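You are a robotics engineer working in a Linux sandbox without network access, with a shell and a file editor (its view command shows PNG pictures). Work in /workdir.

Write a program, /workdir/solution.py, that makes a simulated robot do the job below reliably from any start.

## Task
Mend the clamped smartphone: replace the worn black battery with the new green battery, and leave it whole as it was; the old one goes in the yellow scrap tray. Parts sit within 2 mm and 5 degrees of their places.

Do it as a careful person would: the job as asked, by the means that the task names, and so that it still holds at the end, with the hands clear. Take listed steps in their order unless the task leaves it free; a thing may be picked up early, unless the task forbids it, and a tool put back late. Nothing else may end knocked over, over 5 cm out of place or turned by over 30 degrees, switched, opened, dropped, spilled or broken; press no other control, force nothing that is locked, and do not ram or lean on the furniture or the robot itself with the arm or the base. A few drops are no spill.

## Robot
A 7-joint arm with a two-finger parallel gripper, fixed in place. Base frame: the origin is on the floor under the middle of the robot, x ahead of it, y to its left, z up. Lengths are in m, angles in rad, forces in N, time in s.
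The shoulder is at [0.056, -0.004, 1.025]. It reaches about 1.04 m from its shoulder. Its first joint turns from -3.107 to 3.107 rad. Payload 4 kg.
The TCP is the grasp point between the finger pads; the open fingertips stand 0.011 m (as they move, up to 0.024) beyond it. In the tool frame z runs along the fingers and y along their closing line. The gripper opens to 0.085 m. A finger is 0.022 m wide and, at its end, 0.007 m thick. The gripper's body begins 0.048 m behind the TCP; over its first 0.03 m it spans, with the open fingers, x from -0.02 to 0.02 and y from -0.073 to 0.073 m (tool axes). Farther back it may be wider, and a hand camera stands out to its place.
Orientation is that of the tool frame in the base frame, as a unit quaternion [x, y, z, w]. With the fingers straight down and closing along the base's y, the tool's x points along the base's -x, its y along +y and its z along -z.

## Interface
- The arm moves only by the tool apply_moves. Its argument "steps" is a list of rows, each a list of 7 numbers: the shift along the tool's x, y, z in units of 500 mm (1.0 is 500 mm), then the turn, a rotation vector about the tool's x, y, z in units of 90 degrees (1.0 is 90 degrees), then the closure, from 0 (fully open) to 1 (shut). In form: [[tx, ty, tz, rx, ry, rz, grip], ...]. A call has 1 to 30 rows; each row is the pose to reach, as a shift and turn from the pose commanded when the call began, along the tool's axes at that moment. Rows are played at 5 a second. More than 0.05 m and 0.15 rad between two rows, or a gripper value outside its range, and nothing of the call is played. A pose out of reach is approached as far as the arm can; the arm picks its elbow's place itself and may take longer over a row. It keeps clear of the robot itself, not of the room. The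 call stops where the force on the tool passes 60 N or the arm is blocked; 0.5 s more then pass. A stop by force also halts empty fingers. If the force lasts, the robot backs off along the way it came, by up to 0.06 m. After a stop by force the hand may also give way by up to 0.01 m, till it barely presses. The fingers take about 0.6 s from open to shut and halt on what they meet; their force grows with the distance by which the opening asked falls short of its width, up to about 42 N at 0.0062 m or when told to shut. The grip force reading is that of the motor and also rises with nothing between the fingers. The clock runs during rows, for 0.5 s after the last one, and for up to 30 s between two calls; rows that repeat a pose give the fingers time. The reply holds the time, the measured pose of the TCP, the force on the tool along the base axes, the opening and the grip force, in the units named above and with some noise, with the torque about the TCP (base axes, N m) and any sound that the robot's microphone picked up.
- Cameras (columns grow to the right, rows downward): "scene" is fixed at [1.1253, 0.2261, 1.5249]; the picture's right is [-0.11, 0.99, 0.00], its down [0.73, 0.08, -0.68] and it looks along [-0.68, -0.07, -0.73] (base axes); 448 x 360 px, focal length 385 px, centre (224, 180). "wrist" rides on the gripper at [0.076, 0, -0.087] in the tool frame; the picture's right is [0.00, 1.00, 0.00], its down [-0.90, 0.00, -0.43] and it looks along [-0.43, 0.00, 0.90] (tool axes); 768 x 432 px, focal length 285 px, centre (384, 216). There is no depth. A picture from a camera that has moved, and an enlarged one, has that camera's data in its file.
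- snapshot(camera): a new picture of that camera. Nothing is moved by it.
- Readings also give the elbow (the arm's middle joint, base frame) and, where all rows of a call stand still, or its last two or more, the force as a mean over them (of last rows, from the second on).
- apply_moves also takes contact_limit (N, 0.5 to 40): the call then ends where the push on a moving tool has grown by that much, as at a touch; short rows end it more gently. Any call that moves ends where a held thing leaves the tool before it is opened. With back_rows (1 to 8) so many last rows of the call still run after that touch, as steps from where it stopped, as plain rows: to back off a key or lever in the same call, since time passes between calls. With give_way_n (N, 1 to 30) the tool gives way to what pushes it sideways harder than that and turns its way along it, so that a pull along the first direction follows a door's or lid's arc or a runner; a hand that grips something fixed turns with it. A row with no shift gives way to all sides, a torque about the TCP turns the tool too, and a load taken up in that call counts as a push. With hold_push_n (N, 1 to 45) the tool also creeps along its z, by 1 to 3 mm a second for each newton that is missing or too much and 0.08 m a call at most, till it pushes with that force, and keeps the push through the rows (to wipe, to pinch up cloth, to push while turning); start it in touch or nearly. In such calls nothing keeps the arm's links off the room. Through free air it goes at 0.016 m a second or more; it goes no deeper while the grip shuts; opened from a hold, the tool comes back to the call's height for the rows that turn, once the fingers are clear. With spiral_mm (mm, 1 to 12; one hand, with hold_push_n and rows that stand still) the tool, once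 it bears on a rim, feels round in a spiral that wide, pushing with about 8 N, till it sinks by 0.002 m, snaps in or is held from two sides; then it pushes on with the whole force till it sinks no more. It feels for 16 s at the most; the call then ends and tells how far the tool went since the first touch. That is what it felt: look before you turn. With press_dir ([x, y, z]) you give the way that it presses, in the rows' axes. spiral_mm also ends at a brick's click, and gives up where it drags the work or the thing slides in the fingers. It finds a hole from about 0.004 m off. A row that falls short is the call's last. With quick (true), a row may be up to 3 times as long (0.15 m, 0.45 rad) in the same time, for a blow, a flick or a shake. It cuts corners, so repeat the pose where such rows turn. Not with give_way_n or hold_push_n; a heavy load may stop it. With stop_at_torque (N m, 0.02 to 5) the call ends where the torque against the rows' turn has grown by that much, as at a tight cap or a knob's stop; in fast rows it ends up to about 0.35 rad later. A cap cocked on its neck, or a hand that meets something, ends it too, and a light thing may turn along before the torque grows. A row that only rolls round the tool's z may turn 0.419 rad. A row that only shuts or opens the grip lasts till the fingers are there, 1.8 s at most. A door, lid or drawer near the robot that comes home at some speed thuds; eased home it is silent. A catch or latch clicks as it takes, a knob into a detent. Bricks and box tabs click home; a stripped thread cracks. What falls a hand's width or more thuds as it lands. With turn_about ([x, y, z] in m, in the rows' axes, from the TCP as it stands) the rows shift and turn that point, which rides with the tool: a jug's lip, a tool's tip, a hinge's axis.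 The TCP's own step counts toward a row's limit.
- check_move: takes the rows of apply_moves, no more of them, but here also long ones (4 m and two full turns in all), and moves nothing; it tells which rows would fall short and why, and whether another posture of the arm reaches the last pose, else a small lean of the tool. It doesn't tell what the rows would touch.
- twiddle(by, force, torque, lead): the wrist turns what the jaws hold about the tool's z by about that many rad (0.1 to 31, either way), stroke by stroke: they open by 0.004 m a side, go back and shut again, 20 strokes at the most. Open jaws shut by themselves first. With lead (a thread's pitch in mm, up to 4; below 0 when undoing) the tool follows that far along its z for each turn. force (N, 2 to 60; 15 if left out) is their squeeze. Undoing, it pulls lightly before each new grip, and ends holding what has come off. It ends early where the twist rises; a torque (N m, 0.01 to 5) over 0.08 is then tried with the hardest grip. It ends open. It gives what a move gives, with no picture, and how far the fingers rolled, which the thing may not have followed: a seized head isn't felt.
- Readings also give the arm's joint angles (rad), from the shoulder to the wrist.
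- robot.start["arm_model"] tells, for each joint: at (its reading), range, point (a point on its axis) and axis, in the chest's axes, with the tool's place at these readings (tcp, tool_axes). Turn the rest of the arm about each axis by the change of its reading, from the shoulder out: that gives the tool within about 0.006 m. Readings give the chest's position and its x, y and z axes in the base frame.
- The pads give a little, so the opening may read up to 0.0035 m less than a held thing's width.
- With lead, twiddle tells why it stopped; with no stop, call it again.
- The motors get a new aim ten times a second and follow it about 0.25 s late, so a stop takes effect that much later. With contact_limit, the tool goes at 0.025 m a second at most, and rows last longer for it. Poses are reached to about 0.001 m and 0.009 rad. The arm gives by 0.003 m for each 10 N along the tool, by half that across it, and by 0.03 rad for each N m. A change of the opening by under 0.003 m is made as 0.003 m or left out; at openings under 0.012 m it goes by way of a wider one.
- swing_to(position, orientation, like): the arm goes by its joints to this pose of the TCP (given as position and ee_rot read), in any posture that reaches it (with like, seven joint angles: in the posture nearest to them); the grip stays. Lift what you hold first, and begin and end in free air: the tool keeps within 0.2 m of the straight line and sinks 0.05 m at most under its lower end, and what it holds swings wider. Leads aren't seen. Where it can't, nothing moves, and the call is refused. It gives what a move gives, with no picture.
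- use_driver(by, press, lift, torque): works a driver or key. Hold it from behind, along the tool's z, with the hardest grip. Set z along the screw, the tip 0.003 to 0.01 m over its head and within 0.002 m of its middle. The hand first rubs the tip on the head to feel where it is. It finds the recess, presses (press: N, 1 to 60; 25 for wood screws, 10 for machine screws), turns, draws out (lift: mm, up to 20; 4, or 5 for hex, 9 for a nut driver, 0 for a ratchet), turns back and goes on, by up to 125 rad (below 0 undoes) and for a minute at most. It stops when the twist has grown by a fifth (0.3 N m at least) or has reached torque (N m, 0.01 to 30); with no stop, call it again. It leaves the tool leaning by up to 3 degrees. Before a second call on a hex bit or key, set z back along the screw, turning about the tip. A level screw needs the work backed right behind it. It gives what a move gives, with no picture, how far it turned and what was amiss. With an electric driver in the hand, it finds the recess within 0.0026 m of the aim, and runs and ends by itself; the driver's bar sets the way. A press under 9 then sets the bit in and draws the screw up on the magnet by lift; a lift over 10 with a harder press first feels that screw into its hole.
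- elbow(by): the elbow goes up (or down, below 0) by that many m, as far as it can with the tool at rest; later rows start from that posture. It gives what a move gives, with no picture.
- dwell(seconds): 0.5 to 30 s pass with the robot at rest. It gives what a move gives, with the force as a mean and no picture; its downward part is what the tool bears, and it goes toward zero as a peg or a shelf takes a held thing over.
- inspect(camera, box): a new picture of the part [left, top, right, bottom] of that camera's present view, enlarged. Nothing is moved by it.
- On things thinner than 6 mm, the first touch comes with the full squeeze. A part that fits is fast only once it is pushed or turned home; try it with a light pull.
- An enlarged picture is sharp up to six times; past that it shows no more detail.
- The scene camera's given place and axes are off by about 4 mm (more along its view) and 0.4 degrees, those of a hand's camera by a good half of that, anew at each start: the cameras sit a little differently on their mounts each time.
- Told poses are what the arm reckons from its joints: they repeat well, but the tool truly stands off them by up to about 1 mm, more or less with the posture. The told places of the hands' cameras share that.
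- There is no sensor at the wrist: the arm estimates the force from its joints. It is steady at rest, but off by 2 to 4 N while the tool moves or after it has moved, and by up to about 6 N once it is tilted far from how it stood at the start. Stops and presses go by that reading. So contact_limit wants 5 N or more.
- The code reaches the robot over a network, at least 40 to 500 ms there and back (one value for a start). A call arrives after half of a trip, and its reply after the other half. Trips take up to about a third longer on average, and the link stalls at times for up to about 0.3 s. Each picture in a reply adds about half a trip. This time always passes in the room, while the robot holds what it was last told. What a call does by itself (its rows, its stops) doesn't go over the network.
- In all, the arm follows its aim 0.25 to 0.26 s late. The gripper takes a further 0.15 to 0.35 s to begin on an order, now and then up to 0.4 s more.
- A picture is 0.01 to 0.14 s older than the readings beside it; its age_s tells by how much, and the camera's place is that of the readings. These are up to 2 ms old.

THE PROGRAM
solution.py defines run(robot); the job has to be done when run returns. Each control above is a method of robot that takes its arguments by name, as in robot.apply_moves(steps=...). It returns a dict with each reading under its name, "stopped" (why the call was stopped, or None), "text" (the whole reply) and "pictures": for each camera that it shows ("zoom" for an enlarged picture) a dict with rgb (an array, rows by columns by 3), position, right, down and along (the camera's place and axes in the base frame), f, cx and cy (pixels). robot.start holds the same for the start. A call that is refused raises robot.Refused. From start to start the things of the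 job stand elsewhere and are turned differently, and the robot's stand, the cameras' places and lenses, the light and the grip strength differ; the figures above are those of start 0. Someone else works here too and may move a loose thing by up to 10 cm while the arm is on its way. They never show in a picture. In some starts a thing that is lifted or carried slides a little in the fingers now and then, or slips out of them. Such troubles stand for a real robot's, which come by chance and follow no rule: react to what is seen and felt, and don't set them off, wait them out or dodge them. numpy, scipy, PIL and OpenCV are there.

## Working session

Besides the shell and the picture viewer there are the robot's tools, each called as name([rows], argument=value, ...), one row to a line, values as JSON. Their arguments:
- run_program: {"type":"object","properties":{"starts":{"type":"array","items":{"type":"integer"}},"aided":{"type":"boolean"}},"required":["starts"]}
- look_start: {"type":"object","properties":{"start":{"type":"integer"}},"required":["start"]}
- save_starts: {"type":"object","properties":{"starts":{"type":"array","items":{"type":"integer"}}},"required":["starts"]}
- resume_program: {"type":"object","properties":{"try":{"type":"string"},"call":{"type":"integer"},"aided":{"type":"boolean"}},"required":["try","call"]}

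Start 0 reads:
time_s: 0.0
position: [0.4561, 0.0124, 1.1144]
ee_rot: [0.0, 1.0, 0.001, 0.0]
contact_force: [0.0, 0.0, 0.0]
wrist_torque: [0.0, 0.0, 0.0]
width: 0.0851
gripper_force: 0.0
joint angles: [-0.784, 0.436, -1.274, 1.391, 0.415, 1.609, 2.697]
elbow: [0.1751, -0.1291, 1.409]
chest position: [-0.0001, -0.0, 1.0247]
chest axes: [[1.0, 0.0, 0.0], [0.0, 1.0, 0.0], [0.0, 0.0, 1.0]]
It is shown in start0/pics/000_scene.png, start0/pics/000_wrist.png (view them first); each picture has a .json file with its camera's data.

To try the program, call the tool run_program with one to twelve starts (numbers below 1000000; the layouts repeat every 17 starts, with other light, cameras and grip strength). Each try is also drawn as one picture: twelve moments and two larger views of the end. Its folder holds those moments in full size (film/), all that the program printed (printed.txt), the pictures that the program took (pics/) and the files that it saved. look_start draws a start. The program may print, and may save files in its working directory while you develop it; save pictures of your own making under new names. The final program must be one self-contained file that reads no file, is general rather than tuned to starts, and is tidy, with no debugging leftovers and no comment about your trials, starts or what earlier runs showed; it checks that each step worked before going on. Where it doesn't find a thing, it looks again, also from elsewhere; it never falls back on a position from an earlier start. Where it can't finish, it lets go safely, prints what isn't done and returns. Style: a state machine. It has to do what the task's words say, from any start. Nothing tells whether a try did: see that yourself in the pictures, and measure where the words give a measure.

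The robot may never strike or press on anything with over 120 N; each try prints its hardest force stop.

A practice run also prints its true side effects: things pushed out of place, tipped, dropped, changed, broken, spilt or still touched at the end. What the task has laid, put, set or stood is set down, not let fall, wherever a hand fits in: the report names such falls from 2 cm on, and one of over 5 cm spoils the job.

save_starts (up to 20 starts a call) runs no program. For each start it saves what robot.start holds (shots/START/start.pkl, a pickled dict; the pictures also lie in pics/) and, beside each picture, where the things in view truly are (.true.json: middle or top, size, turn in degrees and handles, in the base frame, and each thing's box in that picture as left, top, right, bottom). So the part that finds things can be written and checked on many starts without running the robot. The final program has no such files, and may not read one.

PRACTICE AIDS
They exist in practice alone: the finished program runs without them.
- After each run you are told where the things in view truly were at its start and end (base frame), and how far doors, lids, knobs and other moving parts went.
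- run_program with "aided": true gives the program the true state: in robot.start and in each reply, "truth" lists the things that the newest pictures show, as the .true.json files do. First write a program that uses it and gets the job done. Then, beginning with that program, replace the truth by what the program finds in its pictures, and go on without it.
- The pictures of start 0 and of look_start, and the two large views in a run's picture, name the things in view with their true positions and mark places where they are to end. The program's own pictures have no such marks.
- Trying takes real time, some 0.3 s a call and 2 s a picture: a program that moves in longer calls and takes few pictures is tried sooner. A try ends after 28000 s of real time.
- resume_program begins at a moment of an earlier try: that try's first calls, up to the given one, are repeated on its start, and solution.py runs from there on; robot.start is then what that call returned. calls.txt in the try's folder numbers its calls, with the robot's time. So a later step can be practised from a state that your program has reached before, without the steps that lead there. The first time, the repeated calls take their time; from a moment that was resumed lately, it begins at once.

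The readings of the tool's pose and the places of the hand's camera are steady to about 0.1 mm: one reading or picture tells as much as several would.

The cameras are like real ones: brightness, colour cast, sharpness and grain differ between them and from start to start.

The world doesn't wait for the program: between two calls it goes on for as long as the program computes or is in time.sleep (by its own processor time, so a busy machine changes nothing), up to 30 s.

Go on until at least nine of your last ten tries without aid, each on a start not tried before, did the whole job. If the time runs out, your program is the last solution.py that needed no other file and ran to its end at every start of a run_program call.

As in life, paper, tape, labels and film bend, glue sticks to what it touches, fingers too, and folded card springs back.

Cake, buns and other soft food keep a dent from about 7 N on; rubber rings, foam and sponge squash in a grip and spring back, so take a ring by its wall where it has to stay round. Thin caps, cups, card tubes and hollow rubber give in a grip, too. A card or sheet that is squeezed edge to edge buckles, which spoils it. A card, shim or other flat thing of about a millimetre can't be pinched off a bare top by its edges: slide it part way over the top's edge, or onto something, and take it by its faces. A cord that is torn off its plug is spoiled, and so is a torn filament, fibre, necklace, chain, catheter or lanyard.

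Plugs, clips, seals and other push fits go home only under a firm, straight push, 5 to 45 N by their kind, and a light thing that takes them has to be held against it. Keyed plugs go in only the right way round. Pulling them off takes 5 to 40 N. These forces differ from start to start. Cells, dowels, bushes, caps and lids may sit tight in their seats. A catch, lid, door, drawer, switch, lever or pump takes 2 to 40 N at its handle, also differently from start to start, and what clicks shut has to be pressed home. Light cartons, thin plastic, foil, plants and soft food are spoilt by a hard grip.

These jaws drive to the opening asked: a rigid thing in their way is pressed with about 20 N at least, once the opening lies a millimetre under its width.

```bash
cd /workdir; ls -laR . | head -50; cat start0/pics/*.json; nproc; python3 -V
```

```text
.:
total 16
drwxr-xr-x  4 agent agent 4096 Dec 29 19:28 .
drwxr-xr-x 22 root  root  4096 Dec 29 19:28 ..
drwxr-xr-x  2 agent agent 4096 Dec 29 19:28 pics
drwxr-xr-x  3 agent agent 4096 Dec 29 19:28 start0

./pics:
total 8
drwxr-xr-x 2 agent agent 4096 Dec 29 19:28 .
drwxr-xr-x 4 agent agent 4096 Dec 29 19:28 ..

./start0:
total 12
drwxr-xr-x 3 agent agent 4096 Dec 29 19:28 .
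drwxr-xr-x 4 agent agent 4096 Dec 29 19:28 ..
drwxr-xr-x 2 agent agent 4096 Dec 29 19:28 pics

./start0/pics:
total 716
drwxr-xr-x 2 agent agent   4096 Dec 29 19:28 .
drwxr-xr-x 3 agent agent   4096 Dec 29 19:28 ..
-rw-r--r-- 1 agent agent    196 Jan  1  1970 000_scene.json
-rw-r--r-- 1 agent agent 236412 Jan  1  1970 000_scene.png
-rw-r--r-- 1 agent agent    196 Jan  1  1970 000_wrist.json
-rw-r--r-- 1 agent agent 476748 Jan  1  1970 000_wrist.png
{"position": [1.1253, 0.2261, 1.5249], "right": [-0.11, 0.9939, 0.0], "down": [0.7288, 0.0806, -0.6799], "along": [-0.6758, -0.0748, -0.7333], "f": 384.7, "cx": 224.0, "cy": 180.0, "age_s": 0.084}{"position": [0.3806, 0.0121, 1.2014], "right": [-0.0003, 1.0, 0.0014], "down": [0.9024, -0.0003, 0.4309], "along": [0.4309, 0.0014, -0.9024], "f": 285.2, "cx": 384.0, "cy": 216.0, "age_s": 0.027}2
Python 3.13.15
```

View /workdir/start0/pics/000_scene.png

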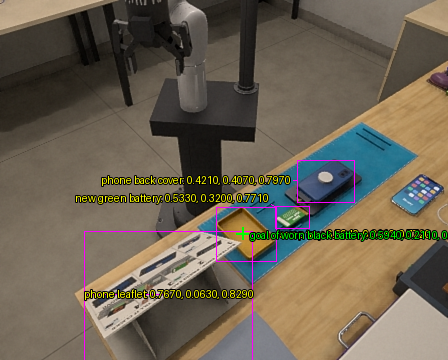

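View /workdir/start0/pics/000_wrist.png

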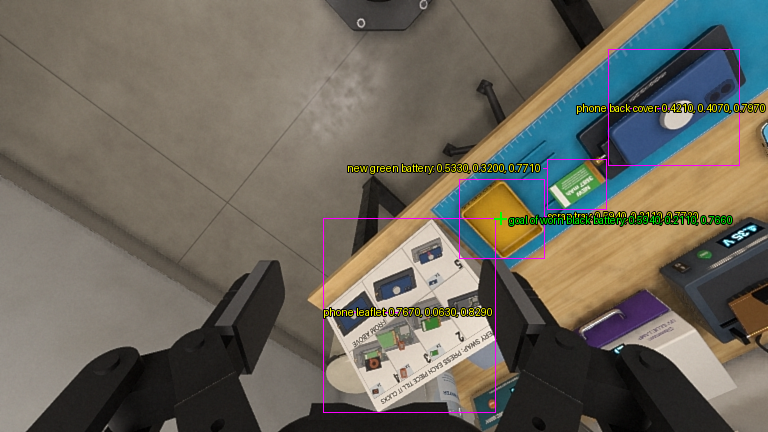

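save_starts(starts=[0,1,2,3,4,5,6,7,8,9,10,11,12,13,14,15,16])

```text
shots/0: start.pkl, pics/000_scene.true.json, pics/000_wrist.true.json
shots/1: start.pkl, pics/000_scene.true.json, pics/000_wrist.true.json
shots/2: start.pkl, pics/000_scene.true.json, pics/000_wrist.true.json
shots/3: start.pkl, pics/000_scene.true.json, pics/000_wrist.true.json
shots/4: start.pkl, pics/000_scene.true.json, pics/000_wrist.true.json
shots/5: start.pkl, pics/000_scene.true.json, pics/000_wrist.true.json
shots/6: start.pkl, pics/000_scene.true.json, pics/000_wrist.true.json
shots/7: start.pkl, pics/000_scene.true.json, pics/000_wrist.true.json
shots/8: start.pkl, pics/000_scene.true.json, pics/000_wrist.true.json
shots/9: start.pkl, pics/000_scene.true.json, pics/000_wrist.true.json
shots/10: start.pkl, pics/000_scene.true.json, pics/000_wrist.true.json
shots/11: start.pkl, pics/000_scene.true.json, pics/000_wrist.true.json
shots/12: start.pkl, pics/000_scene.true.json, pics/000_wrist.true.json
shots/13: start.pkl, pics/000_scene.true.json, pics/000_wrist.true.json
shots/14: start.pkl, pics/000_scene.true.json, pics/000_wrist.true.json
shots/15: start.pkl, pics/000_scene.true.json, pics/000_wrist.true.json
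shots/16: start.pkl, pics/000_scene.true.json, pics/000_wrist.true.json
```

look_start(start=1)

```text
time_s: 0.0
position: [0.1439, 0.4005, 1.0124]
ee_rot: [0.0, 1.0, 0.0, -0.001]
contact_force: [0.0, 0.0, 0.0]
wrist_torque: [0.0, 0.0, 0.0]
width: 0.0851
gripper_force: 0.0
joint angles: [1.354, 0.274, -0.007, 1.646, 0.002, 1.222, 1.778]
elbow: [0.09, 0.11, 1.4299]
chest position: [0.0, -0.0002, 1.0249]
chest axes: [[1.0, 0.0004, 0.0], [-0.0004, 1.0, 0.0], [0.0, 0.0, 1.0]]
pictures: runs/002_start1/pics/000_scene.png, runs/002_start1/pics/000_wrist.png
```

```bash
cd /workdir; ls -R shots/0; cat shots/0/pics/000_scene.true.json; echo; cat shots/0/pics/000_wrist.true.json; echo; python3 -c "
import pickle
d=pickle.load(open('shots/0/start.pkl','rb'))
for k,v in d.items():
    if k!='pictures': print(k, v)
for k,v in d['pictures'].items(): print(k,{a:(b if a!='rgb' else b.shape) for a,b in v.items()})
"
```

```text
shots/0:
pics
start.pkl

shots/0/pics:
000_scene.json
000_scene.png
000_scene.true.json
000_wrist.json
000_wrist.png
000_wrist.true.json
{"time_s": 0.0, "things": [{"name": "new green battery", "centre": [0.533, 0.32, 0.771], "size": [0.072, 0.044, 0.005], "yaw": -47.0, "tilt": 17, "foot_top_z": [0.762, 0.78], "box": [275, 206, 309, 228]}, {"name": "phone back cover", "centre": [0.421, 0.407, 0.797], "size": [0.147, 0.072, 0.021], "yaw": -45.0, "tilt": 0, "foot_top_z": [0.786, 0.807], "box": [297, 160, 354, 202]}, {"name": "yellow scrap tray", "top": [0.594, 0.211, 0.766], "size": [0.076, 0.116], "yaw": -45.0}, {"name": "scrap tray", "centre": [0.594, 0.211, 0.772], "size": [0.085, 0.125, 0.02], "yaw": -45.0, "tilt": 0, "foot_top_z": [0.762, 0.782], "box": [216, 207, 276, 261]}, {"name": "phone leaflet", "centre": [0.767, 0.063, 0.829], "size": [0.29, 0.199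, 0.138], "yaw": -45.0, "tilt": 0, "foot_top_z": [0.76, 0.898], "box": [84, 231, 252, 360]}]}
{"time_s": 0.0, "things": [{"name": "new green battery", "centre": [0.533, 0.32, 0.771], "size": [0.072, 0.044, 0.005], "yaw": -47.0, "tilt": 17, "foot_top_z": [0.762, 0.78], "box": [547, 159, 606, 209]}, {"name": "phone back cover", "centre": [0.421, 0.407, 0.797], "size": [0.147, 0.072, 0.021], "yaw": -45.0, "tilt": 0, "foot_top_z": [0.786, 0.807], "box": [608, 49, 739, 165]}, {"name": "yellow scrap tray", "top": [0.594, 0.211, 0.766], "size": [0.076, 0.116], "yaw": -45.0}, {"name": "scrap tray", "centre": [0.594, 0.211, 0.772], "size": [0.085, 0.125, 0.02], "yaw": -45.0, "tilt": 0, "foot_top_z": [0.762, 0.782], "box": [459, 179, 544, 258]}, {"name": "phone leaflet", "centre": [0.767, 0.063, 0.829], "size": [0.29, 0.199, 0.138], "yaw": -45.0, "tilt": 0, "foot_top_z": [0.76, 0.898], "box": [323, 218, 495, 412]}]}
stopped None
text time_s: 0.0
position: [0.4561, 0.0124, 1.1144]
ee_rot: [0.0, 1.0, 0.001, 0.0]
contact_force: [0.0, 0.0, 0.0]
wrist_torque: [0.0, 0.0, 0.0]
width: 0.0851
gripper_force: 0.0
joint angles: [-0.784, 0.436, -1.274, 1.391, 0.415, 1.609, 2.697]
elbow: [0.1751, -0.1291, 1.409]
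chest position: [-0.0001, -0.0, 1.0247]
chest axes: [[1.0, 0.0, 0.0], [0.0, 1.0, 0.0], [0.0, 0.0, 1.0]]
time_s 0.0
position [0.4561, 0.0124, 1.1144]
ee_rot [0.0, 1.0, 0.001, 0.0]
contact_force [0.0, 0.0, 0.0]
wrist_torque [0.0, 0.0, 0.0]
width 0.0851
gripper_force 0.0
joint angles [-0.784, 0.436, -1.274, 1.391, 0.415, 1.609, 2.697]
elbow [0.1751, -0.1291, 1.409]
chest position [-0.0001, -0.0, 1.0247]
chest axes [[1.0, 0.0, 0.0], [0.0, 1.0, 0.0], [0.0, 0.0, 1.0]]
arm_model {'at': [-0.78295, 0.43616, -1.27392, 1.3912, 0.41574, 1.61007, 2.69723], 'range': [[-3.05433, 3.05433], [-2.19911, 2.19911], [-3.05433, 3.05433], [0.03491, 2.53073], [-3.05433, 3.05433], [-2.04204, 2.04204], [-3.05433, 3.05433]], 'point': [[0.06, 0.0, -0.1284], [0.0562, -0.0038, 0.0], [0.1147, -0.071, 0.1907], [0.1751, -0.1285, 0.3839], [0.3605, -0.0338, 0.3949], [0.456, 0.0119, 0.3992], [0.4561, 0.0122, 0.2317]], 'axis': [[0.0, 0.0, 1.0], [0.7054, 0.7088, 0.0], [-0.2994, 0.298, -0.9064], [-0.4079, 0.8188, 0.404], [-0.9021, -0.4296, -0.0402], [-0.43, 0.9028, 0.0005], [-0.0007, -0.0009, 1.0]], 'slides': [False, False, False, False, False, False, False], 'tcp': [0.4562, 0.0124, 0.0897], 'tool_axes': [[-1.0, -0.0001, -0.0007], [-0.0001, 1.0, 0.0009], [0.0007, 0.0009, -1.0]]}
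scene {'position': array([1.1253, 0.2261, 1.5249]), 'right': array([-0.11  ,  0.9939,  0.    ]), 'down': array([ 0.7288,  0.0806, -0.6799]), 'along': array([-0.6758, -0.0748, -0.7333]), 'f': 384.7, 'cx': 224.0, 'cy': 180.0, 'age_s': 0.084, 'rgb': (360, 448, 3)}
wrist {'position': array([0.3806, 0.0121, 1.2014]), 'right': array([-3.0e-04,  1.0e+00,  1.4e-03]), 'down': array([ 9.024e-01, -3.000e-04,  4.309e-01]), 'along': array([ 0.4309,  0.0014, -0.9024]), 'f': 285.2, 'cx': 384.0, 'cy': 216.0, 'age_s': 0.027, 'rgb': (432, 768, 3)}
```

View /workdir/runs/002_start1/pics/000_wrist.png

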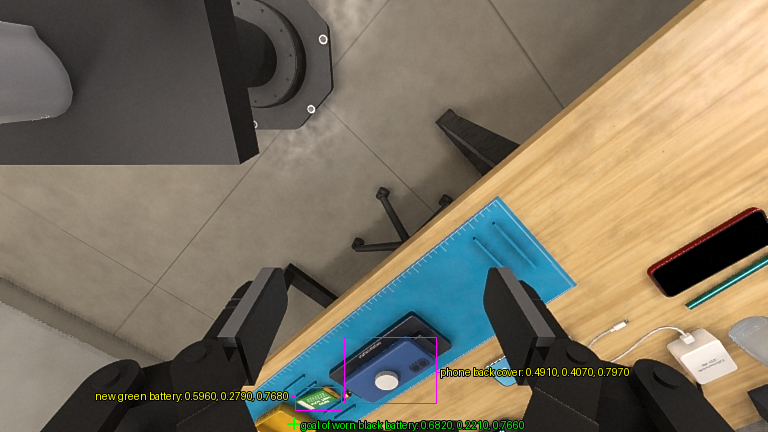

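View /workdir/runs/002_start1/pics/000_scene.png

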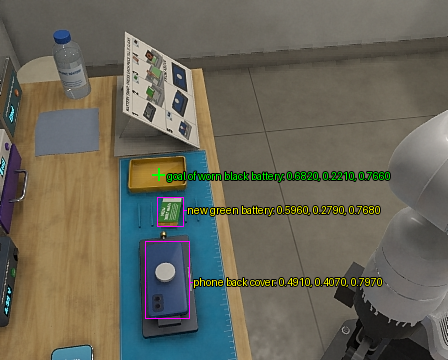

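```bash
cd /workdir; python3 -c "
import json,pickle
for s in range(17):
    d=pickle.load(open(f'shots/{s}/start.pkl','rb'))
    th={}
    for c in ('scene','wrist'):
        for t in json.load(open(f'shots/{s}/pics/000_{c}.true.json'))['things']:
            th[t['name']]=t
    print(s,d['position'],d['ee_rot'],d['chest position'],d['pictures']['scene']['position'], d['pictures']['scene']['f'], d['pictures']['wrist']['f'])
    for n,t in th.items(): print('    ',n,{k:v for k,v in t.items() if k not in('name','box')})
"
python3 -c "
from PIL import Image
W=Image.new('RGB',(448*4,360*5))
for s in range(17):
    W.paste(Image.open(f'/workdir/shots/{s}/pics/000_scene.png'),((s%4)*448,(s//4)*360))
W.save('/workdir/pics/scenes.png')
W=Image.new('RGB',(512*4,288*5))
for s in range(17):
    W.paste(Image.open(f'/workdir/shots/{s}/pics/000_wrist.png').resize((512,288)),((s%4)*512,(s//4)*288))
W.save('/workdir/pics/wrists.png')
"
```

```text
0 [0.4561, 0.0124, 1.1144] [0.0, 1.0, 0.001, 0.0] [-0.0001, -0.0, 1.0247] [1.1253 0.2261 1.5249] 384.7 285.2
     new green battery {'centre': [0.533, 0.32, 0.771], 'size': [0.072, 0.044, 0.005], 'yaw': -47.0, 'tilt': 17, 'foot_top_z': [0.762, 0.78]}
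     phone back cover {'centre': [0.421, 0.407, 0.797], 'size': [0.147, 0.072, 0.021], 'yaw': -45.0, 'tilt': 0, 'foot_top_z': [0.786, 0.807]}
     yellow scrap tray {'top': [0.594, 0.211, 0.766], 'size': [0.076, 0.116], 'yaw': -45.0}
     scrap tray {'centre': [0.594, 0.211, 0.772], 'size': [0.085, 0.125, 0.02], 'yaw': -45.0, 'tilt': 0, 'foot_top_z': [0.762, 0.782]}
     phone leaflet {'centre': [0.767, 0.063, 0.829], 'size': [0.29, 0.199, 0.138], 'yaw': -45.0, 'tilt': 0, 'foot_top_z': [0.76, 0.898]}
1 [0.1439, 0.4005, 1.0124] [0.0, 1.0, 0.0, -0.001] [0.0, -0.0002, 1.0249] [0.1493 0.6824 1.6011] 487.1 285.2
     new green battery {'centre': [0.596, 0.279, 0.768], 'size': [0.072, 0.044, 0.005], 'yaw': -59.0, 'tilt': 9, 'foot_top_z': [0.762, 0.774]}
     phone back cover {'centre': [0.491, 0.407, 0.797], 'size': [0.147, 0.072, 0.021], 'yaw': -45.0, 'tilt': 0, 'foot_top_z': [0.786, 0.807]}
     yellow scrap tray {'top': [0.682, 0.221, 0.766], 'size': [0.076, 0.116], 'yaw': -48.0}
2 [0.4338, 0.1524, 1.0516] [-0.001, 1.0, 0.0, 0.0] [0.0001, 0.0002, 1.0249] [ 1.602  -0.0271  1.5797] 494.5 285.2
     new green battery {'centre': [0.674, 0.343, 0.771], 'size': [0.072, 0.044, 0.005], 'yaw': -44.0, 'tilt': 0, 'foot_top_z': [0.769, 0.774]}
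     phone back cover {'centre': [0.527, 0.442, 0.797], 'size': [0.147, 0.072, 0.021], 'yaw': -45.0, 'tilt': 0, 'foot_top_z': [0.786, 0.807]}
     yellow scrap tray {'top': [0.715, 0.239, 0.766], 'size': [0.076, 0.116], 'yaw': -45.0}
     scrap tray {'centre': [0.715, 0.239, 0.772], 'size': [0.085, 0.125, 0.02], 'yaw': -45.0, 'tilt': 0, 'foot_top_z': [0.762, 0.782]}
3 [0.4712, 0.2257, 1.0284] [-0.001, 1.0, 0.0, 0.0] [-0.0, 0.0, 1.0248] [1.1127 0.4566 1.4098] 457.0 285.2
     new green battery {'centre': [0.451, 0.349, 0.768], 'size': [0.072, 0.044, 0.005], 'yaw': -64.0, 'tilt': 7, 'foot_top_z': [0.762, 0.775]}
     phone back cover {'centre': [0.35, 0.477, 0.797], 'size': [0.147, 0.072, 0.021], 'yaw': -45.0, 'tilt': 0, 'foot_top_z': [0.786, 0.807]}
     yellow scrap tray {'top': [0.545, 0.285, 0.766], 'size': [0.076, 0.116], 'yaw': -47.0}
     scrap tray {'centre': [0.545, 0.285, 0.772], 'size': [0.085, 0.125, 0.02], 'yaw': -47.0, 'tilt': 0, 'foot_top_z': [0.762, 0.782]}
     phone leaflet {'centre': [0.696, 0.134, 0.829], 'size': [0.29, 0.199, 0.138], 'yaw': -45.0, 'tilt': 0, 'foot_top_z': [0.76, 0.898]}
     screen cloth {'centre': [0.814, 0.316, 0.761], 'corners': [[0.917, 0.316, 0.761], [0.81, 0.418, 0.761], [0.706, 0.314, 0.761], [0.813, 0.212, 0.761]], 'top_z': 0.762, 'own_corners': [[0.706, 0.314, 0.761], [0.813, 0.212, 0.761], [0.917, 0.316, 0.761], [0.81, 0.418, 0.761]], 'lies_open': 1.0}
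4 [0.2603, 0.3794, 1.025] [0.0, 1.0, 0.0, 0.0] [-0.0001, 0.0, 1.0247] [ 0.6011 -0.4087  1.5156] 448.1 285.2
     new green battery {'centre': [0.491, 0.295, 0.769], 'size': [0.072, 0.044, 0.005], 'yaw': -45.0, 'tilt': 11, 'foot_top_z': [0.762, 0.775]}
     phone back cover {'centre': [0.385, 0.442, 0.797], 'size': [0.147, 0.072, 0.021], 'yaw': -45.0, 'tilt': 0, 'foot_top_z': [0.786, 0.807]}
     yellow scrap tray {'top': [0.566, 0.235, 0.766], 'size': [0.076, 0.116], 'yaw': -46.0}
     white phone {'centre': [0.385, 0.683, 0.764], 'size': [0.072, 0.007, 0.147], 'yaw': 45.0, 'tilt': 90, 'foot_top_z': [0.76, 0.767]}
     scrap tray {'centre': [0.566, 0.235, 0.772], 'size': [0.085, 0.125, 0.02], 'yaw': -46.0, 'tilt': 0, 'foot_top_z': [0.762, 0.782]}
5 [0.44, -0.0845, 1.0522] [-0.001, 1.0, 0.0, 0.0] [0.0001, -0.0001, 1.0249] [1.268  0.3485 1.3793] 456.9 285.2
     new green battery {'centre': [0.563, 0.28, 0.77], 'size': [0.072, 0.044, 0.005], 'yaw': -46.0, 'tilt': 14, 'foot_top_z': [0.762, 0.778]}
     phone back cover {'centre': [0.491, 0.407, 0.797], 'size': [0.147, 0.072, 0.021], 'yaw': -45.0, 'tilt': 0, 'foot_top_z': [0.786, 0.807]}
     yellow scrap tray {'top': [0.667, 0.201, 0.766], 'size': [0.076, 0.116], 'yaw': -46.0}
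6 [0.3493, 0.2989, 1.0995] [0.0, 1.0, 0.0, 0.0] [0.0, -0.0001, 1.0248] [1.3524 0.3262 1.3951] 454.2 285.2
     new green battery {'centre': [0.654, 0.299, 0.764], 'size': [0.072, 0.044, 0.005], 'yaw': -58.0, 'tilt': 0, 'foot_top_z': [0.762, 0.767]}
     phone back cover {'centre': [0.562, 0.407, 0.797], 'size': [0.147, 0.072, 0.021], 'yaw': -45.0, 'tilt': 0, 'foot_top_z': [0.786, 0.807]}
     yellow scrap tray {'top': [0.738, 0.2, 0.766], 'size': [0.076, 0.116], 'yaw': -46.0}
7 [0.174, 0.4261, 1.0815] [0.002, 1.0, 0.001, -0.002] [0.0, -0.0, 1.0248] [ 0.5516 -0.4426  1.4768] 425.4 285.2
     new green battery {'centre': [0.483, 0.33, 0.771], 'size': [0.072, 0.044, 0.005], 'yaw': -44.0, 'tilt': 0, 'foot_top_z': [0.769, 0.774]}
     phone back cover {'centre': [0.421, 0.477, 0.797], 'size': [0.147, 0.072, 0.021], 'yaw': -45.0, 'tilt': 0, 'foot_top_z': [0.786, 0.807]}
     yellow scrap tray {'top': [0.599, 0.272, 0.766], 'size': [0.076, 0.116], 'yaw': -47.0}
8 [0.201, 0.3809, 1.0808] [0.0, 1.0, 0.0, 0.0] [0.0002, 0.0, 1.0248] [0.3206 0.7839 1.5595] 494.5 285.2
     new green battery {'centre': [0.615, 0.258, 0.764], 'size': [0.072, 0.044, 0.005], 'yaw': -44.0, 'tilt': 0, 'foot_top_z': [0.762, 0.767]}
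     phone back cover {'centre': [0.527, 0.371, 0.797], 'size': [0.147, 0.072, 0.021], 'yaw': -45.0, 'tilt': 0, 'foot_top_z': [0.786, 0.807]}
     yellow scrap tray {'top': [0.698, 0.163, 0.766], 'size': [0.076, 0.116], 'yaw': -48.0}
9 [0.4471, 0.3079, 1.0461] [0.001, 1.0, 0.0, 0.0] [-0.0001, -0.0001, 1.0247] [0.3595 0.8124 1.3746] 461.5 285.2
     new green battery {'centre': [0.55, 0.254, 0.764], 'size': [0.072, 0.044, 0.005], 'yaw': -31.0, 'tilt': 0, 'foot_top_z': [0.762, 0.767]}
     phone back cover {'centre': [0.456, 0.371, 0.797], 'size': [0.147, 0.072, 0.021], 'yaw': -45.0, 'tilt': 0, 'foot_top_z': [0.786, 0.807]}
     yellow scrap tray {'top': [0.632, 0.178, 0.766], 'size': [0.076, 0.116], 'yaw': -48.0}
     scrap tray {'centre': [0.632, 0.178, 0.772], 'size': [0.085, 0.125, 0.02], 'yaw': -48.0, 'tilt': 0, 'foot_top_z': [0.762, 0.782]}
     white phone {'centre': [0.456, 0.612, 0.764], 'size': [0.072, 0.007, 0.147], 'yaw': 45.0, 'tilt': 90, 'foot_top_z': [0.76, 0.767]}
     tester charge key {'centre': [0.692, 0.536, 0.786], 'handles': [[0.691, 0.534, 0.786]], 'moves': 'slides', 'axis': [0.71, 0.71, 0.0], 'now': -0.0, 'shut_open': [0.0, 0.001]}
     battery tester switch {'centre': [0.719, 0.507, 0.786], 'handles': [[0.717, 0.505, 0.786]], 'moves': 'turns', 'axis': [-0.71, 0.71, 0.0], 'pivot': [0.721, 0.509, 0.787], 'now': -14.0, 'shut_open': [-14.0, 14.0]}
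10 [0.0409, 0.3742, 1.1072] [0.0, 1.0, 0.001, 0.0] [0.0001, -0.0001, 1.0248] [0.6239 0.9684 1.5067] 345.8 285.2
     new green battery {'centre': [0.544, 0.313, 0.769], 'size': [0.072, 0.044, 0.005], 'yaw': -48.0, 'tilt': 10, 'foot_top_z': [0.762, 0.775]}
     phone back cover {'centre': [0.456, 0.442, 0.797], 'size': [0.147, 0.072, 0.021], 'yaw': -45.0, 'tilt': 0, 'foot_top_z': [0.786, 0.807]}
     yellow scrap tray {'top': [0.646, 0.248, 0.766], 'size': [0.076, 0.116], 'yaw': -43.0}
11 [0.2713, 0.2608, 1.1119] [0.0, 1.0, 0.0, 0.0] [-0.0001, 0.0, 1.0247] [0.3887 0.6521 1.6094] 462.0 285.2
     new green battery {'centre': [0.51, 0.291, 0.764], 'size': [0.072, 0.044, 0.005], 'yaw': -49.0, 'tilt': 0, 'foot_top_z': [0.762, 0.767]}
     phone back cover {'centre': [0.421, 0.407, 0.797], 'size': [0.147, 0.072, 0.021], 'yaw': -45.0, 'tilt': 0, 'foot_top_z': [0.786, 0.807]}
     yellow scrap tray {'top': [0.588, 0.202, 0.766], 'size': [0.076, 0.116], 'yaw': -45.0}
12 [0.4424, 0.1235, 1.0562] [-0.001, 1.0, 0.0, 0.0] [-0.0001, 0.0001, 1.0247] [0.8641 0.6815 1.5297] 388.0 285.2
     new green battery {'centre': [0.649, 0.259, 0.769], 'size': [0.072, 0.044, 0.005], 'yaw': -63.0, 'tilt': 9, 'foot_top_z': [0.762, 0.777]}
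     phone back cover {'centre': [0.527, 0.371, 0.797], 'size': [0.147, 0.072, 0.021], 'yaw': -45.0, 'tilt': 0, 'foot_top_z': [0.786, 0.807]}
     yellow scrap tray {'top': [0.704, 0.162, 0.766], 'size': [0.076, 0.116], 'yaw': -44.0}
     scrap tray {'centre': [0.704, 0.162, 0.772], 'size': [0.085, 0.125, 0.02], 'yaw': -44.0, 'tilt': 0, 'foot_top_z': [0.762, 0.782]}
13 [0.068, 0.3699, 1.078] [0.0, 1.0, 0.0, 0.0] [0.0, -0.0001, 1.0248] [0.9727 0.5963 1.6391] 404.6 285.2
     new green battery {'centre': [0.53, 0.283, 0.771], 'size': [0.072, 0.044, 0.005], 'yaw': -45.0, 'tilt': 0, 'foot_top_z': [0.769, 0.774]}
     phone back cover {'centre': [0.456, 0.442, 0.797], 'size': [0.147, 0.072, 0.021], 'yaw': -45.0, 'tilt': 0, 'foot_top_z': [0.786, 0.807]}
     yellow scrap tray {'top': [0.642, 0.252, 0.766], 'size': [0.076, 0.116], 'yaw': -43.0}
14 [0.3559, 0.3353, 1.0333] [0.0, 1.0, -0.001, 0.0] [0.0002, 0.0, 1.0247] [ 1.136  -0.0199  1.5943] 328.3 285.2
     new green battery {'centre': [0.583, 0.237, 0.771], 'size': [0.072, 0.044, 0.005], 'yaw': -49.0, 'tilt': 0, 'foot_top_z': [0.769, 0.774]}
     phone back cover {'centre': [0.527, 0.371, 0.797], 'size': [0.147, 0.072, 0.021], 'yaw': -45.0, 'tilt': 0, 'foot_top_z': [0.786, 0.807]}
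     yellow scrap tray {'top': [0.714, 0.175, 0.766], 'size': [0.076, 0.116], 'yaw': -49.0}
     white phone {'centre': [0.527, 0.612, 0.764], 'size': [0.072, 0.007, 0.147], 'yaw': 45.0, 'tilt': 90, 'foot_top_z': [0.76, 0.767]}
15 [0.2143, 0.3763, 1.0371] [-0.001, 1.0, -0.001, 0.0] [0.0001, -0.0001, 1.0247] [0.3014 0.9442 1.3862] 494.5 285.2
     new green battery {'centre': [0.653, 0.352, 0.768], 'size': [0.072, 0.044, 0.005], 'yaw': -54.0, 'tilt': 8, 'foot_top_z': [0.762, 0.775]}
     phone back cover {'centre': [0.562, 0.478, 0.797], 'size': [0.147, 0.072, 0.021], 'yaw': -45.0, 'tilt': 0, 'foot_top_z': [0.786, 0.807]}
     yellow scrap tray {'top': [0.736, 0.273, 0.766], 'size': [0.076, 0.116], 'yaw': -39.0}
16 [0.2134, 0.4076, 1.0226] [0.0, 1.0, 0.0, 0.0] [-0.0001, 0.0001, 1.0248] [ 0.601  -0.3331  1.5812] 450.0 285.2
     new green battery {'centre': [0.481, 0.328, 0.771], 'size': [0.072, 0.044, 0.005], 'yaw': -38.0, 'tilt': 0, 'foot_top_z': [0.769, 0.774]}
     phone back cover {'centre': [0.421, 0.477, 0.797], 'size': [0.147, 0.072, 0.021], 'yaw': -45.0, 'tilt': 0, 'foot_top_z': [0.786, 0.807]}
     yellow scrap tray {'top': [0.585, 0.274, 0.766], 'size': [0.076, 0.116], 'yaw': -45.0}
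```

View /workdir/pics/scenes.png

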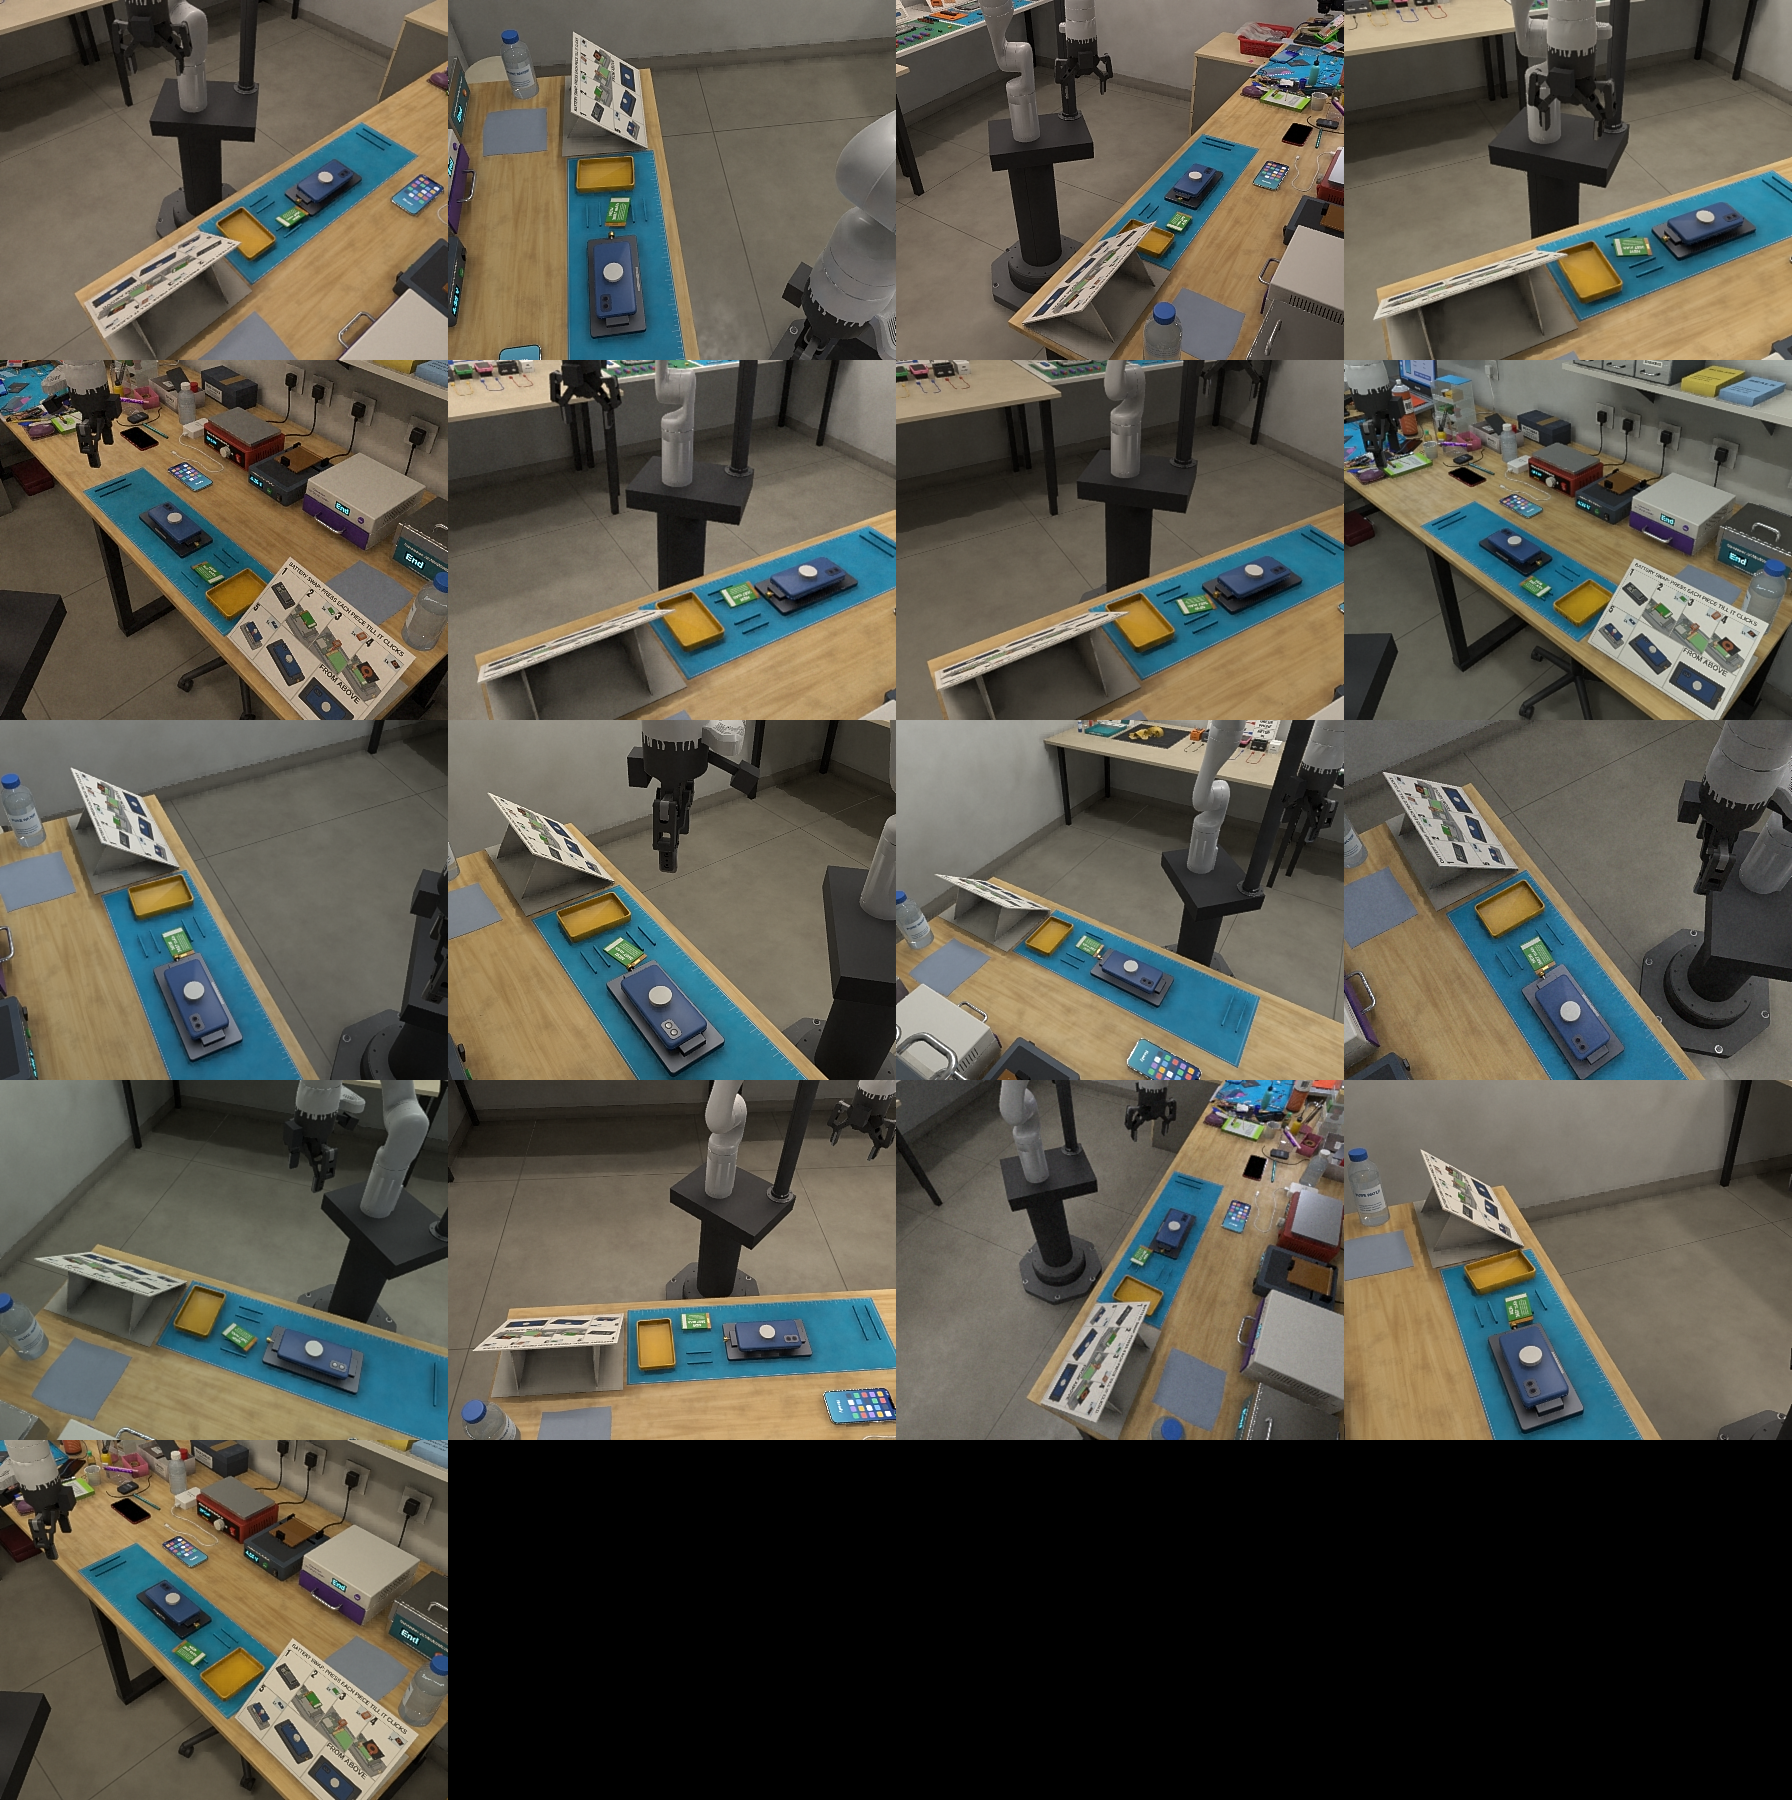

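View /workdir/pics/wrists.png

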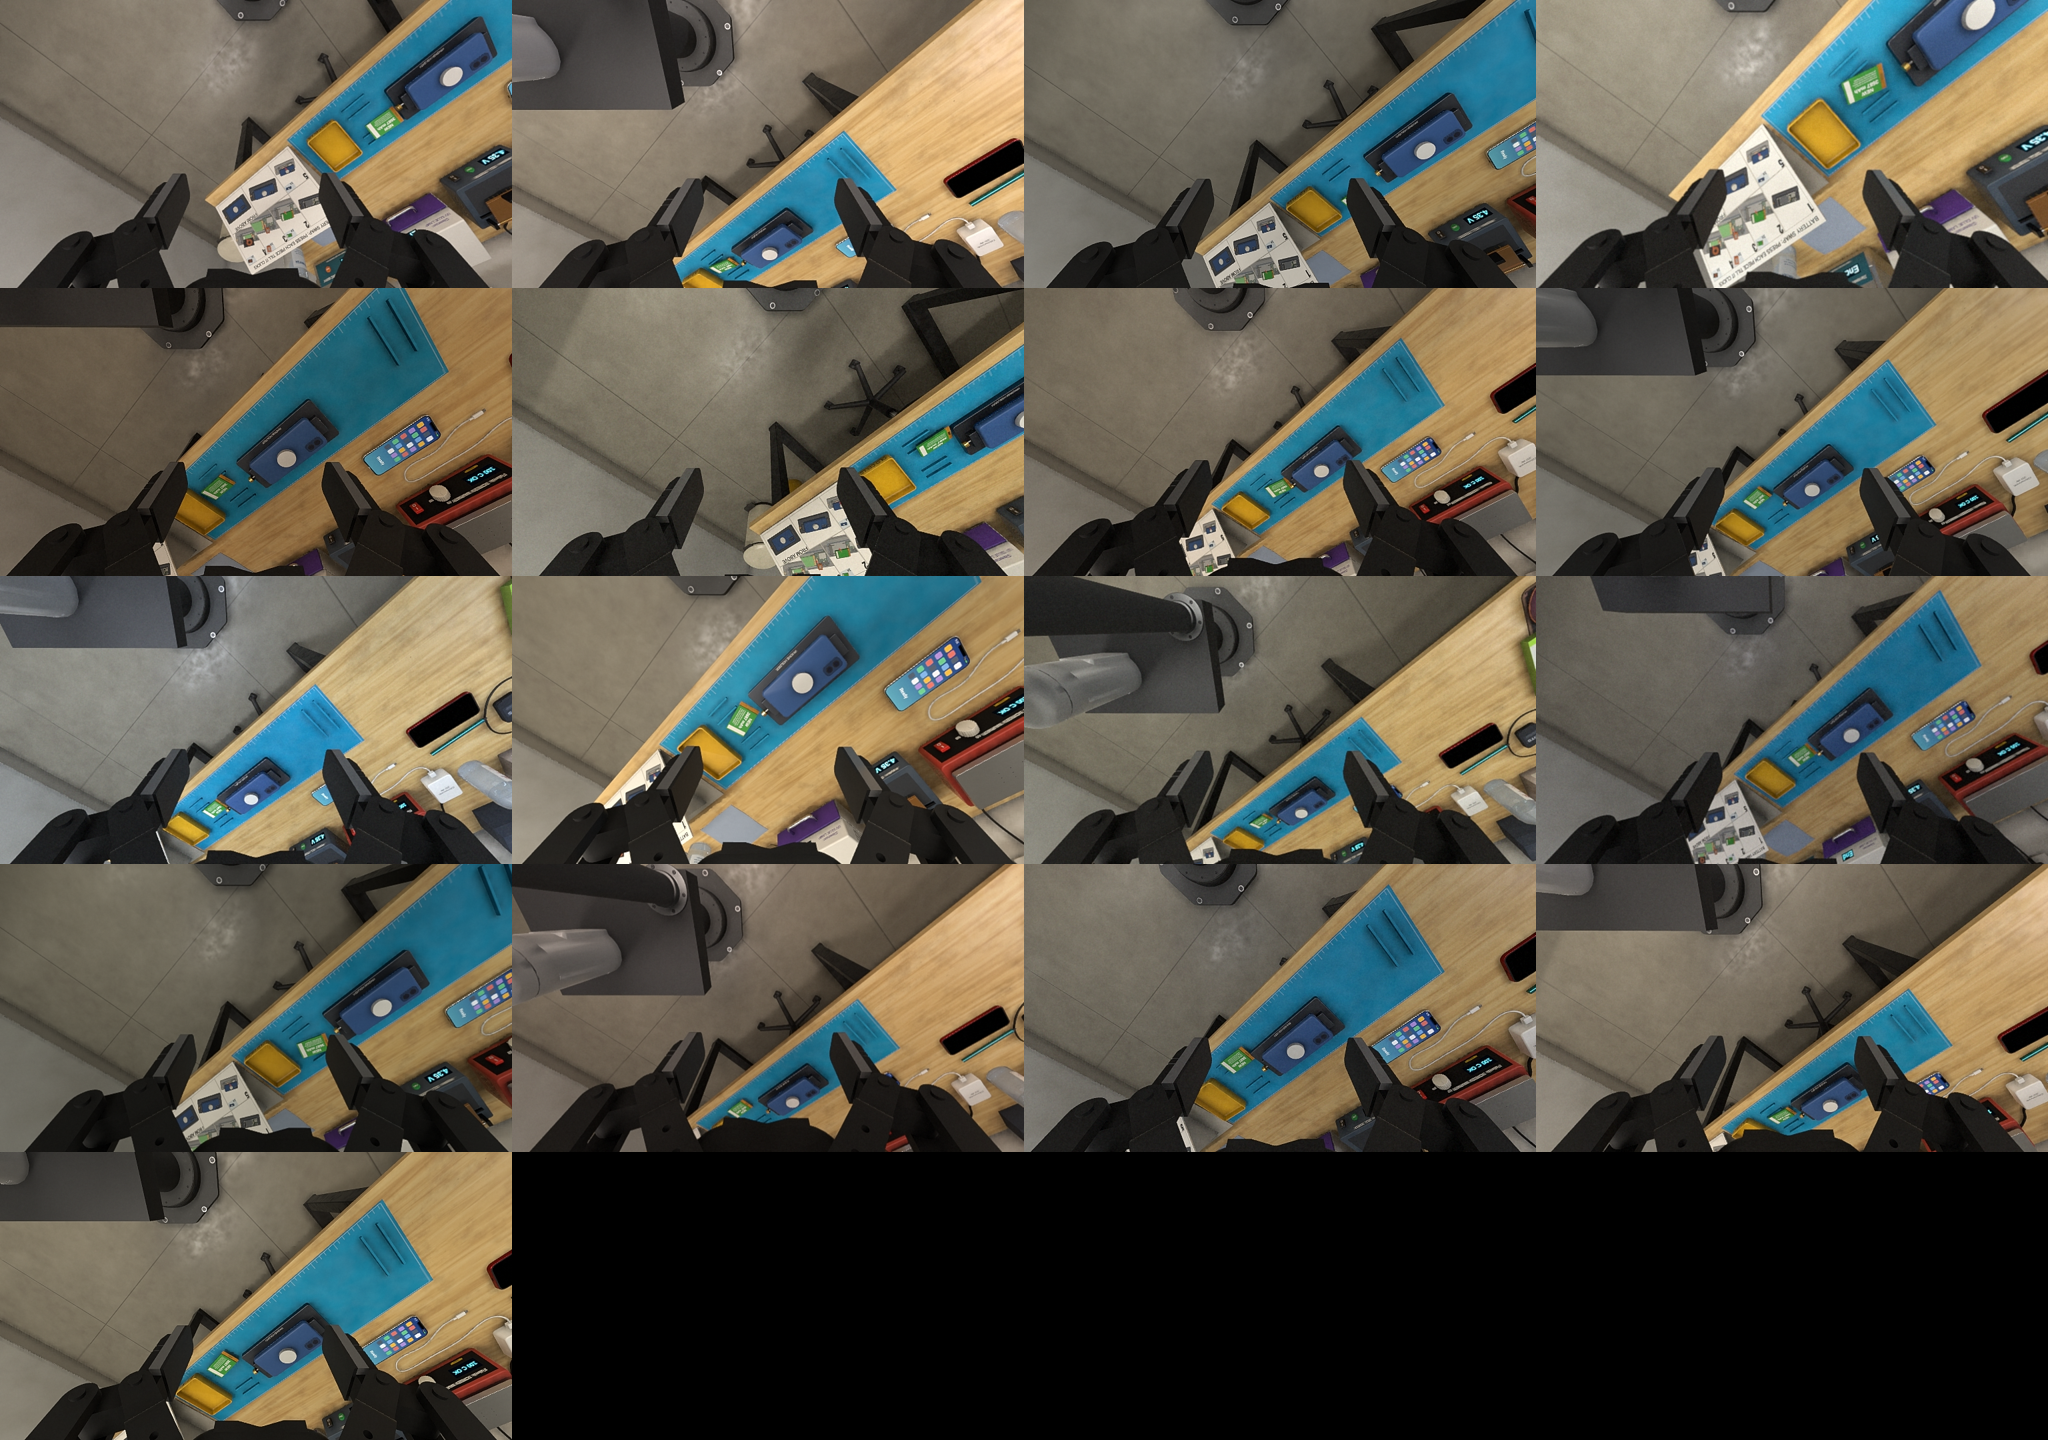

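```bash
mkdir -p /workdir/dev; cd /workdir; cat > dev/base.py <<'EOF'
import numpy as np, cv2, pickle
from scipy.spatial.transform import Rotation as Rot
from PIL import Image

def frame(yaw, pitch=0.0, roll=0.0):
    """fingers down; camera side (tool x) points along yaw"""
    c, s = np.cos(yaw), np.sin(yaw)
    R = np.array([[c, s, 0], [s, -c, 0], [0, 0, -1.0]])
    return R @ Rot.from_rotvec([0, pitch, 0]).as_matrix() @ Rot.from_rotvec([roll, 0, 0]).as_matrix()

class Arm:
    def __init__(s, robot, grip=0.0):
        s.r = robot; s.last = robot.start; s.grip = grip
        s.sync()
    def sync(s):
        s.p = np.array(s.last['position'], float); s.R = Rot.from_quat(s.last['ee_rot']).as_matrix()
    @property
    def pos(s): return np.array(s.last['position'], float)
    @property
    def rot(s): return Rot.from_quat(s.last['ee_rot']).as_matrix()
    def row(s, p, R, g):
        t = s.R.T @ (p - s.p) / 0.5
        w = Rot.from_matrix(s.R.T @ R).as_rotvec() / (np.pi / 2)
        return [*map(float, t), *map(float, w), float(g)]
    def go(s, p=None, R=None, g=None, step=0.04, astep=0.13, hold=0, tag='', **kw):
        p = s.p.copy() if p is None else np.array(p, float)
        R = s.R.copy() if R is None else R
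        if g is not None: s.grip = g
        w = Rot.from_matrix(s.R.T @ R).as_rotvec()
        n = max(1, int(np.ceil(max(np.linalg.norm(p - s.p) / step, np.linalg.norm(w) / astep))))
        p0, R0 = s.p.copy(), s.R.copy()
        poses = [(p0 + (p - p0) * k / n, R0 @ Rot.from_rotvec(w * k / n).as_matrix()) for k in range(1, n + 1)]
        poses += [poses[-1]] * hold
        ch = min(30, max(1, int(1.5 / max(1e-6, np.linalg.norm(w) / n))))
        while poses:
            part, poses = poses[:ch], poses[ch:]
            s.last = s.r.apply_moves(steps=[s.row(a, b, s.grip) for a, b in part], **kw)
            if s.last['stopped']:
                s.sync(); break
            s.p, s.R = part[-1]
        s.show(tag)
        return s.last
    def show(s, tag=''):
        l = s.last
        extra = [x for x in l['text'].split('\n') if not x.startswith(('time_s','position','ee_rot','contact_force','wrist_torque','width','gripper_force','joint','elbow','chest'))]
        print(tag, 't', l['time_s'], 'p', l['position'], 'err', np.round((s.pos - s.p) * 1000, 1), 'F', l['contact_force'], 'T', l['wrist_torque'], 'w', l['width'], 'gf', l['gripper_force'], extra)

def project(pic, P):
    d = np.asarray(P, float) - pic['position']
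    z = d @ pic['along']
    return np.stack([pic['cx'] + pic['f'] * (d @ pic['right']) / z, pic['cy'] + pic['f'] * (d @ pic['down']) / z], -1)

def zoom(robot, pic, P, half, cam='wrist'):
    u, v = project(pic, P)
    H, W = pic['rgb'].shape[:2]
    hw, hh = half, half * H / W
    u = np.clip(u, hw, W - hw); v = np.clip(v, hh, H - hh)
    return robot.inspect(camera=cam, box=[int(u - hw), int(v - hh), int(u + hw), int(v + hh)])['pictures']['zoom']
U = np.array([np.sqrt(.5), -np.sqrt(.5), 0]); V = np.array([np.sqrt(.5), np.sqrt(.5), 0]); Z = np.array([0, 0, 1.0])
EOF
cat > dev/e1.py <<'EOF'
def run(robot):
    a = Arm(robot)
    C = np.array([0.421, 0.407, 0.797]); L = np.array([0.767, 0.063, 0.829])
    R = frame(np.radians(-135))
    r = a.go(L - V*0.06 + Z*0.17, R, tag='leaf')
    print(r['text']); print(r['pictures'].keys())
    pic = robot.snapshot(camera='wrist')['pictures']['wrist']
    z = zoom(robot, pic, L, 220)
    print({k:(v if k!='rgb' else v.shape) for k,v in z.items()})
    for du in (-0.09, 0, 0.09):
        for dv in (-0.04, 0.04):
            zoom(robot, pic, L + U*du + V*dv + Z*dv*0.7, 100)
    a.go(C + Z*0.15, R, tag='phone')
    a.go(C + Z*0.06, R, tag='phone')
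    pic = robot.snapshot(camera='wrist')['pictures']['wrist']
    zoom(robot, pic, C, 200)
    a.go(C + Z*0.04 - V*0.10, frame(np.radians(-135), 0.6), tag='side')
    pic = robot.snapshot(camera='wrist')['pictures']['wrist']
    zoom(robot, pic, C, 200)
EOF
cat dev/base.py dev/e1.py > solution.py
```

```text
(no output)
```

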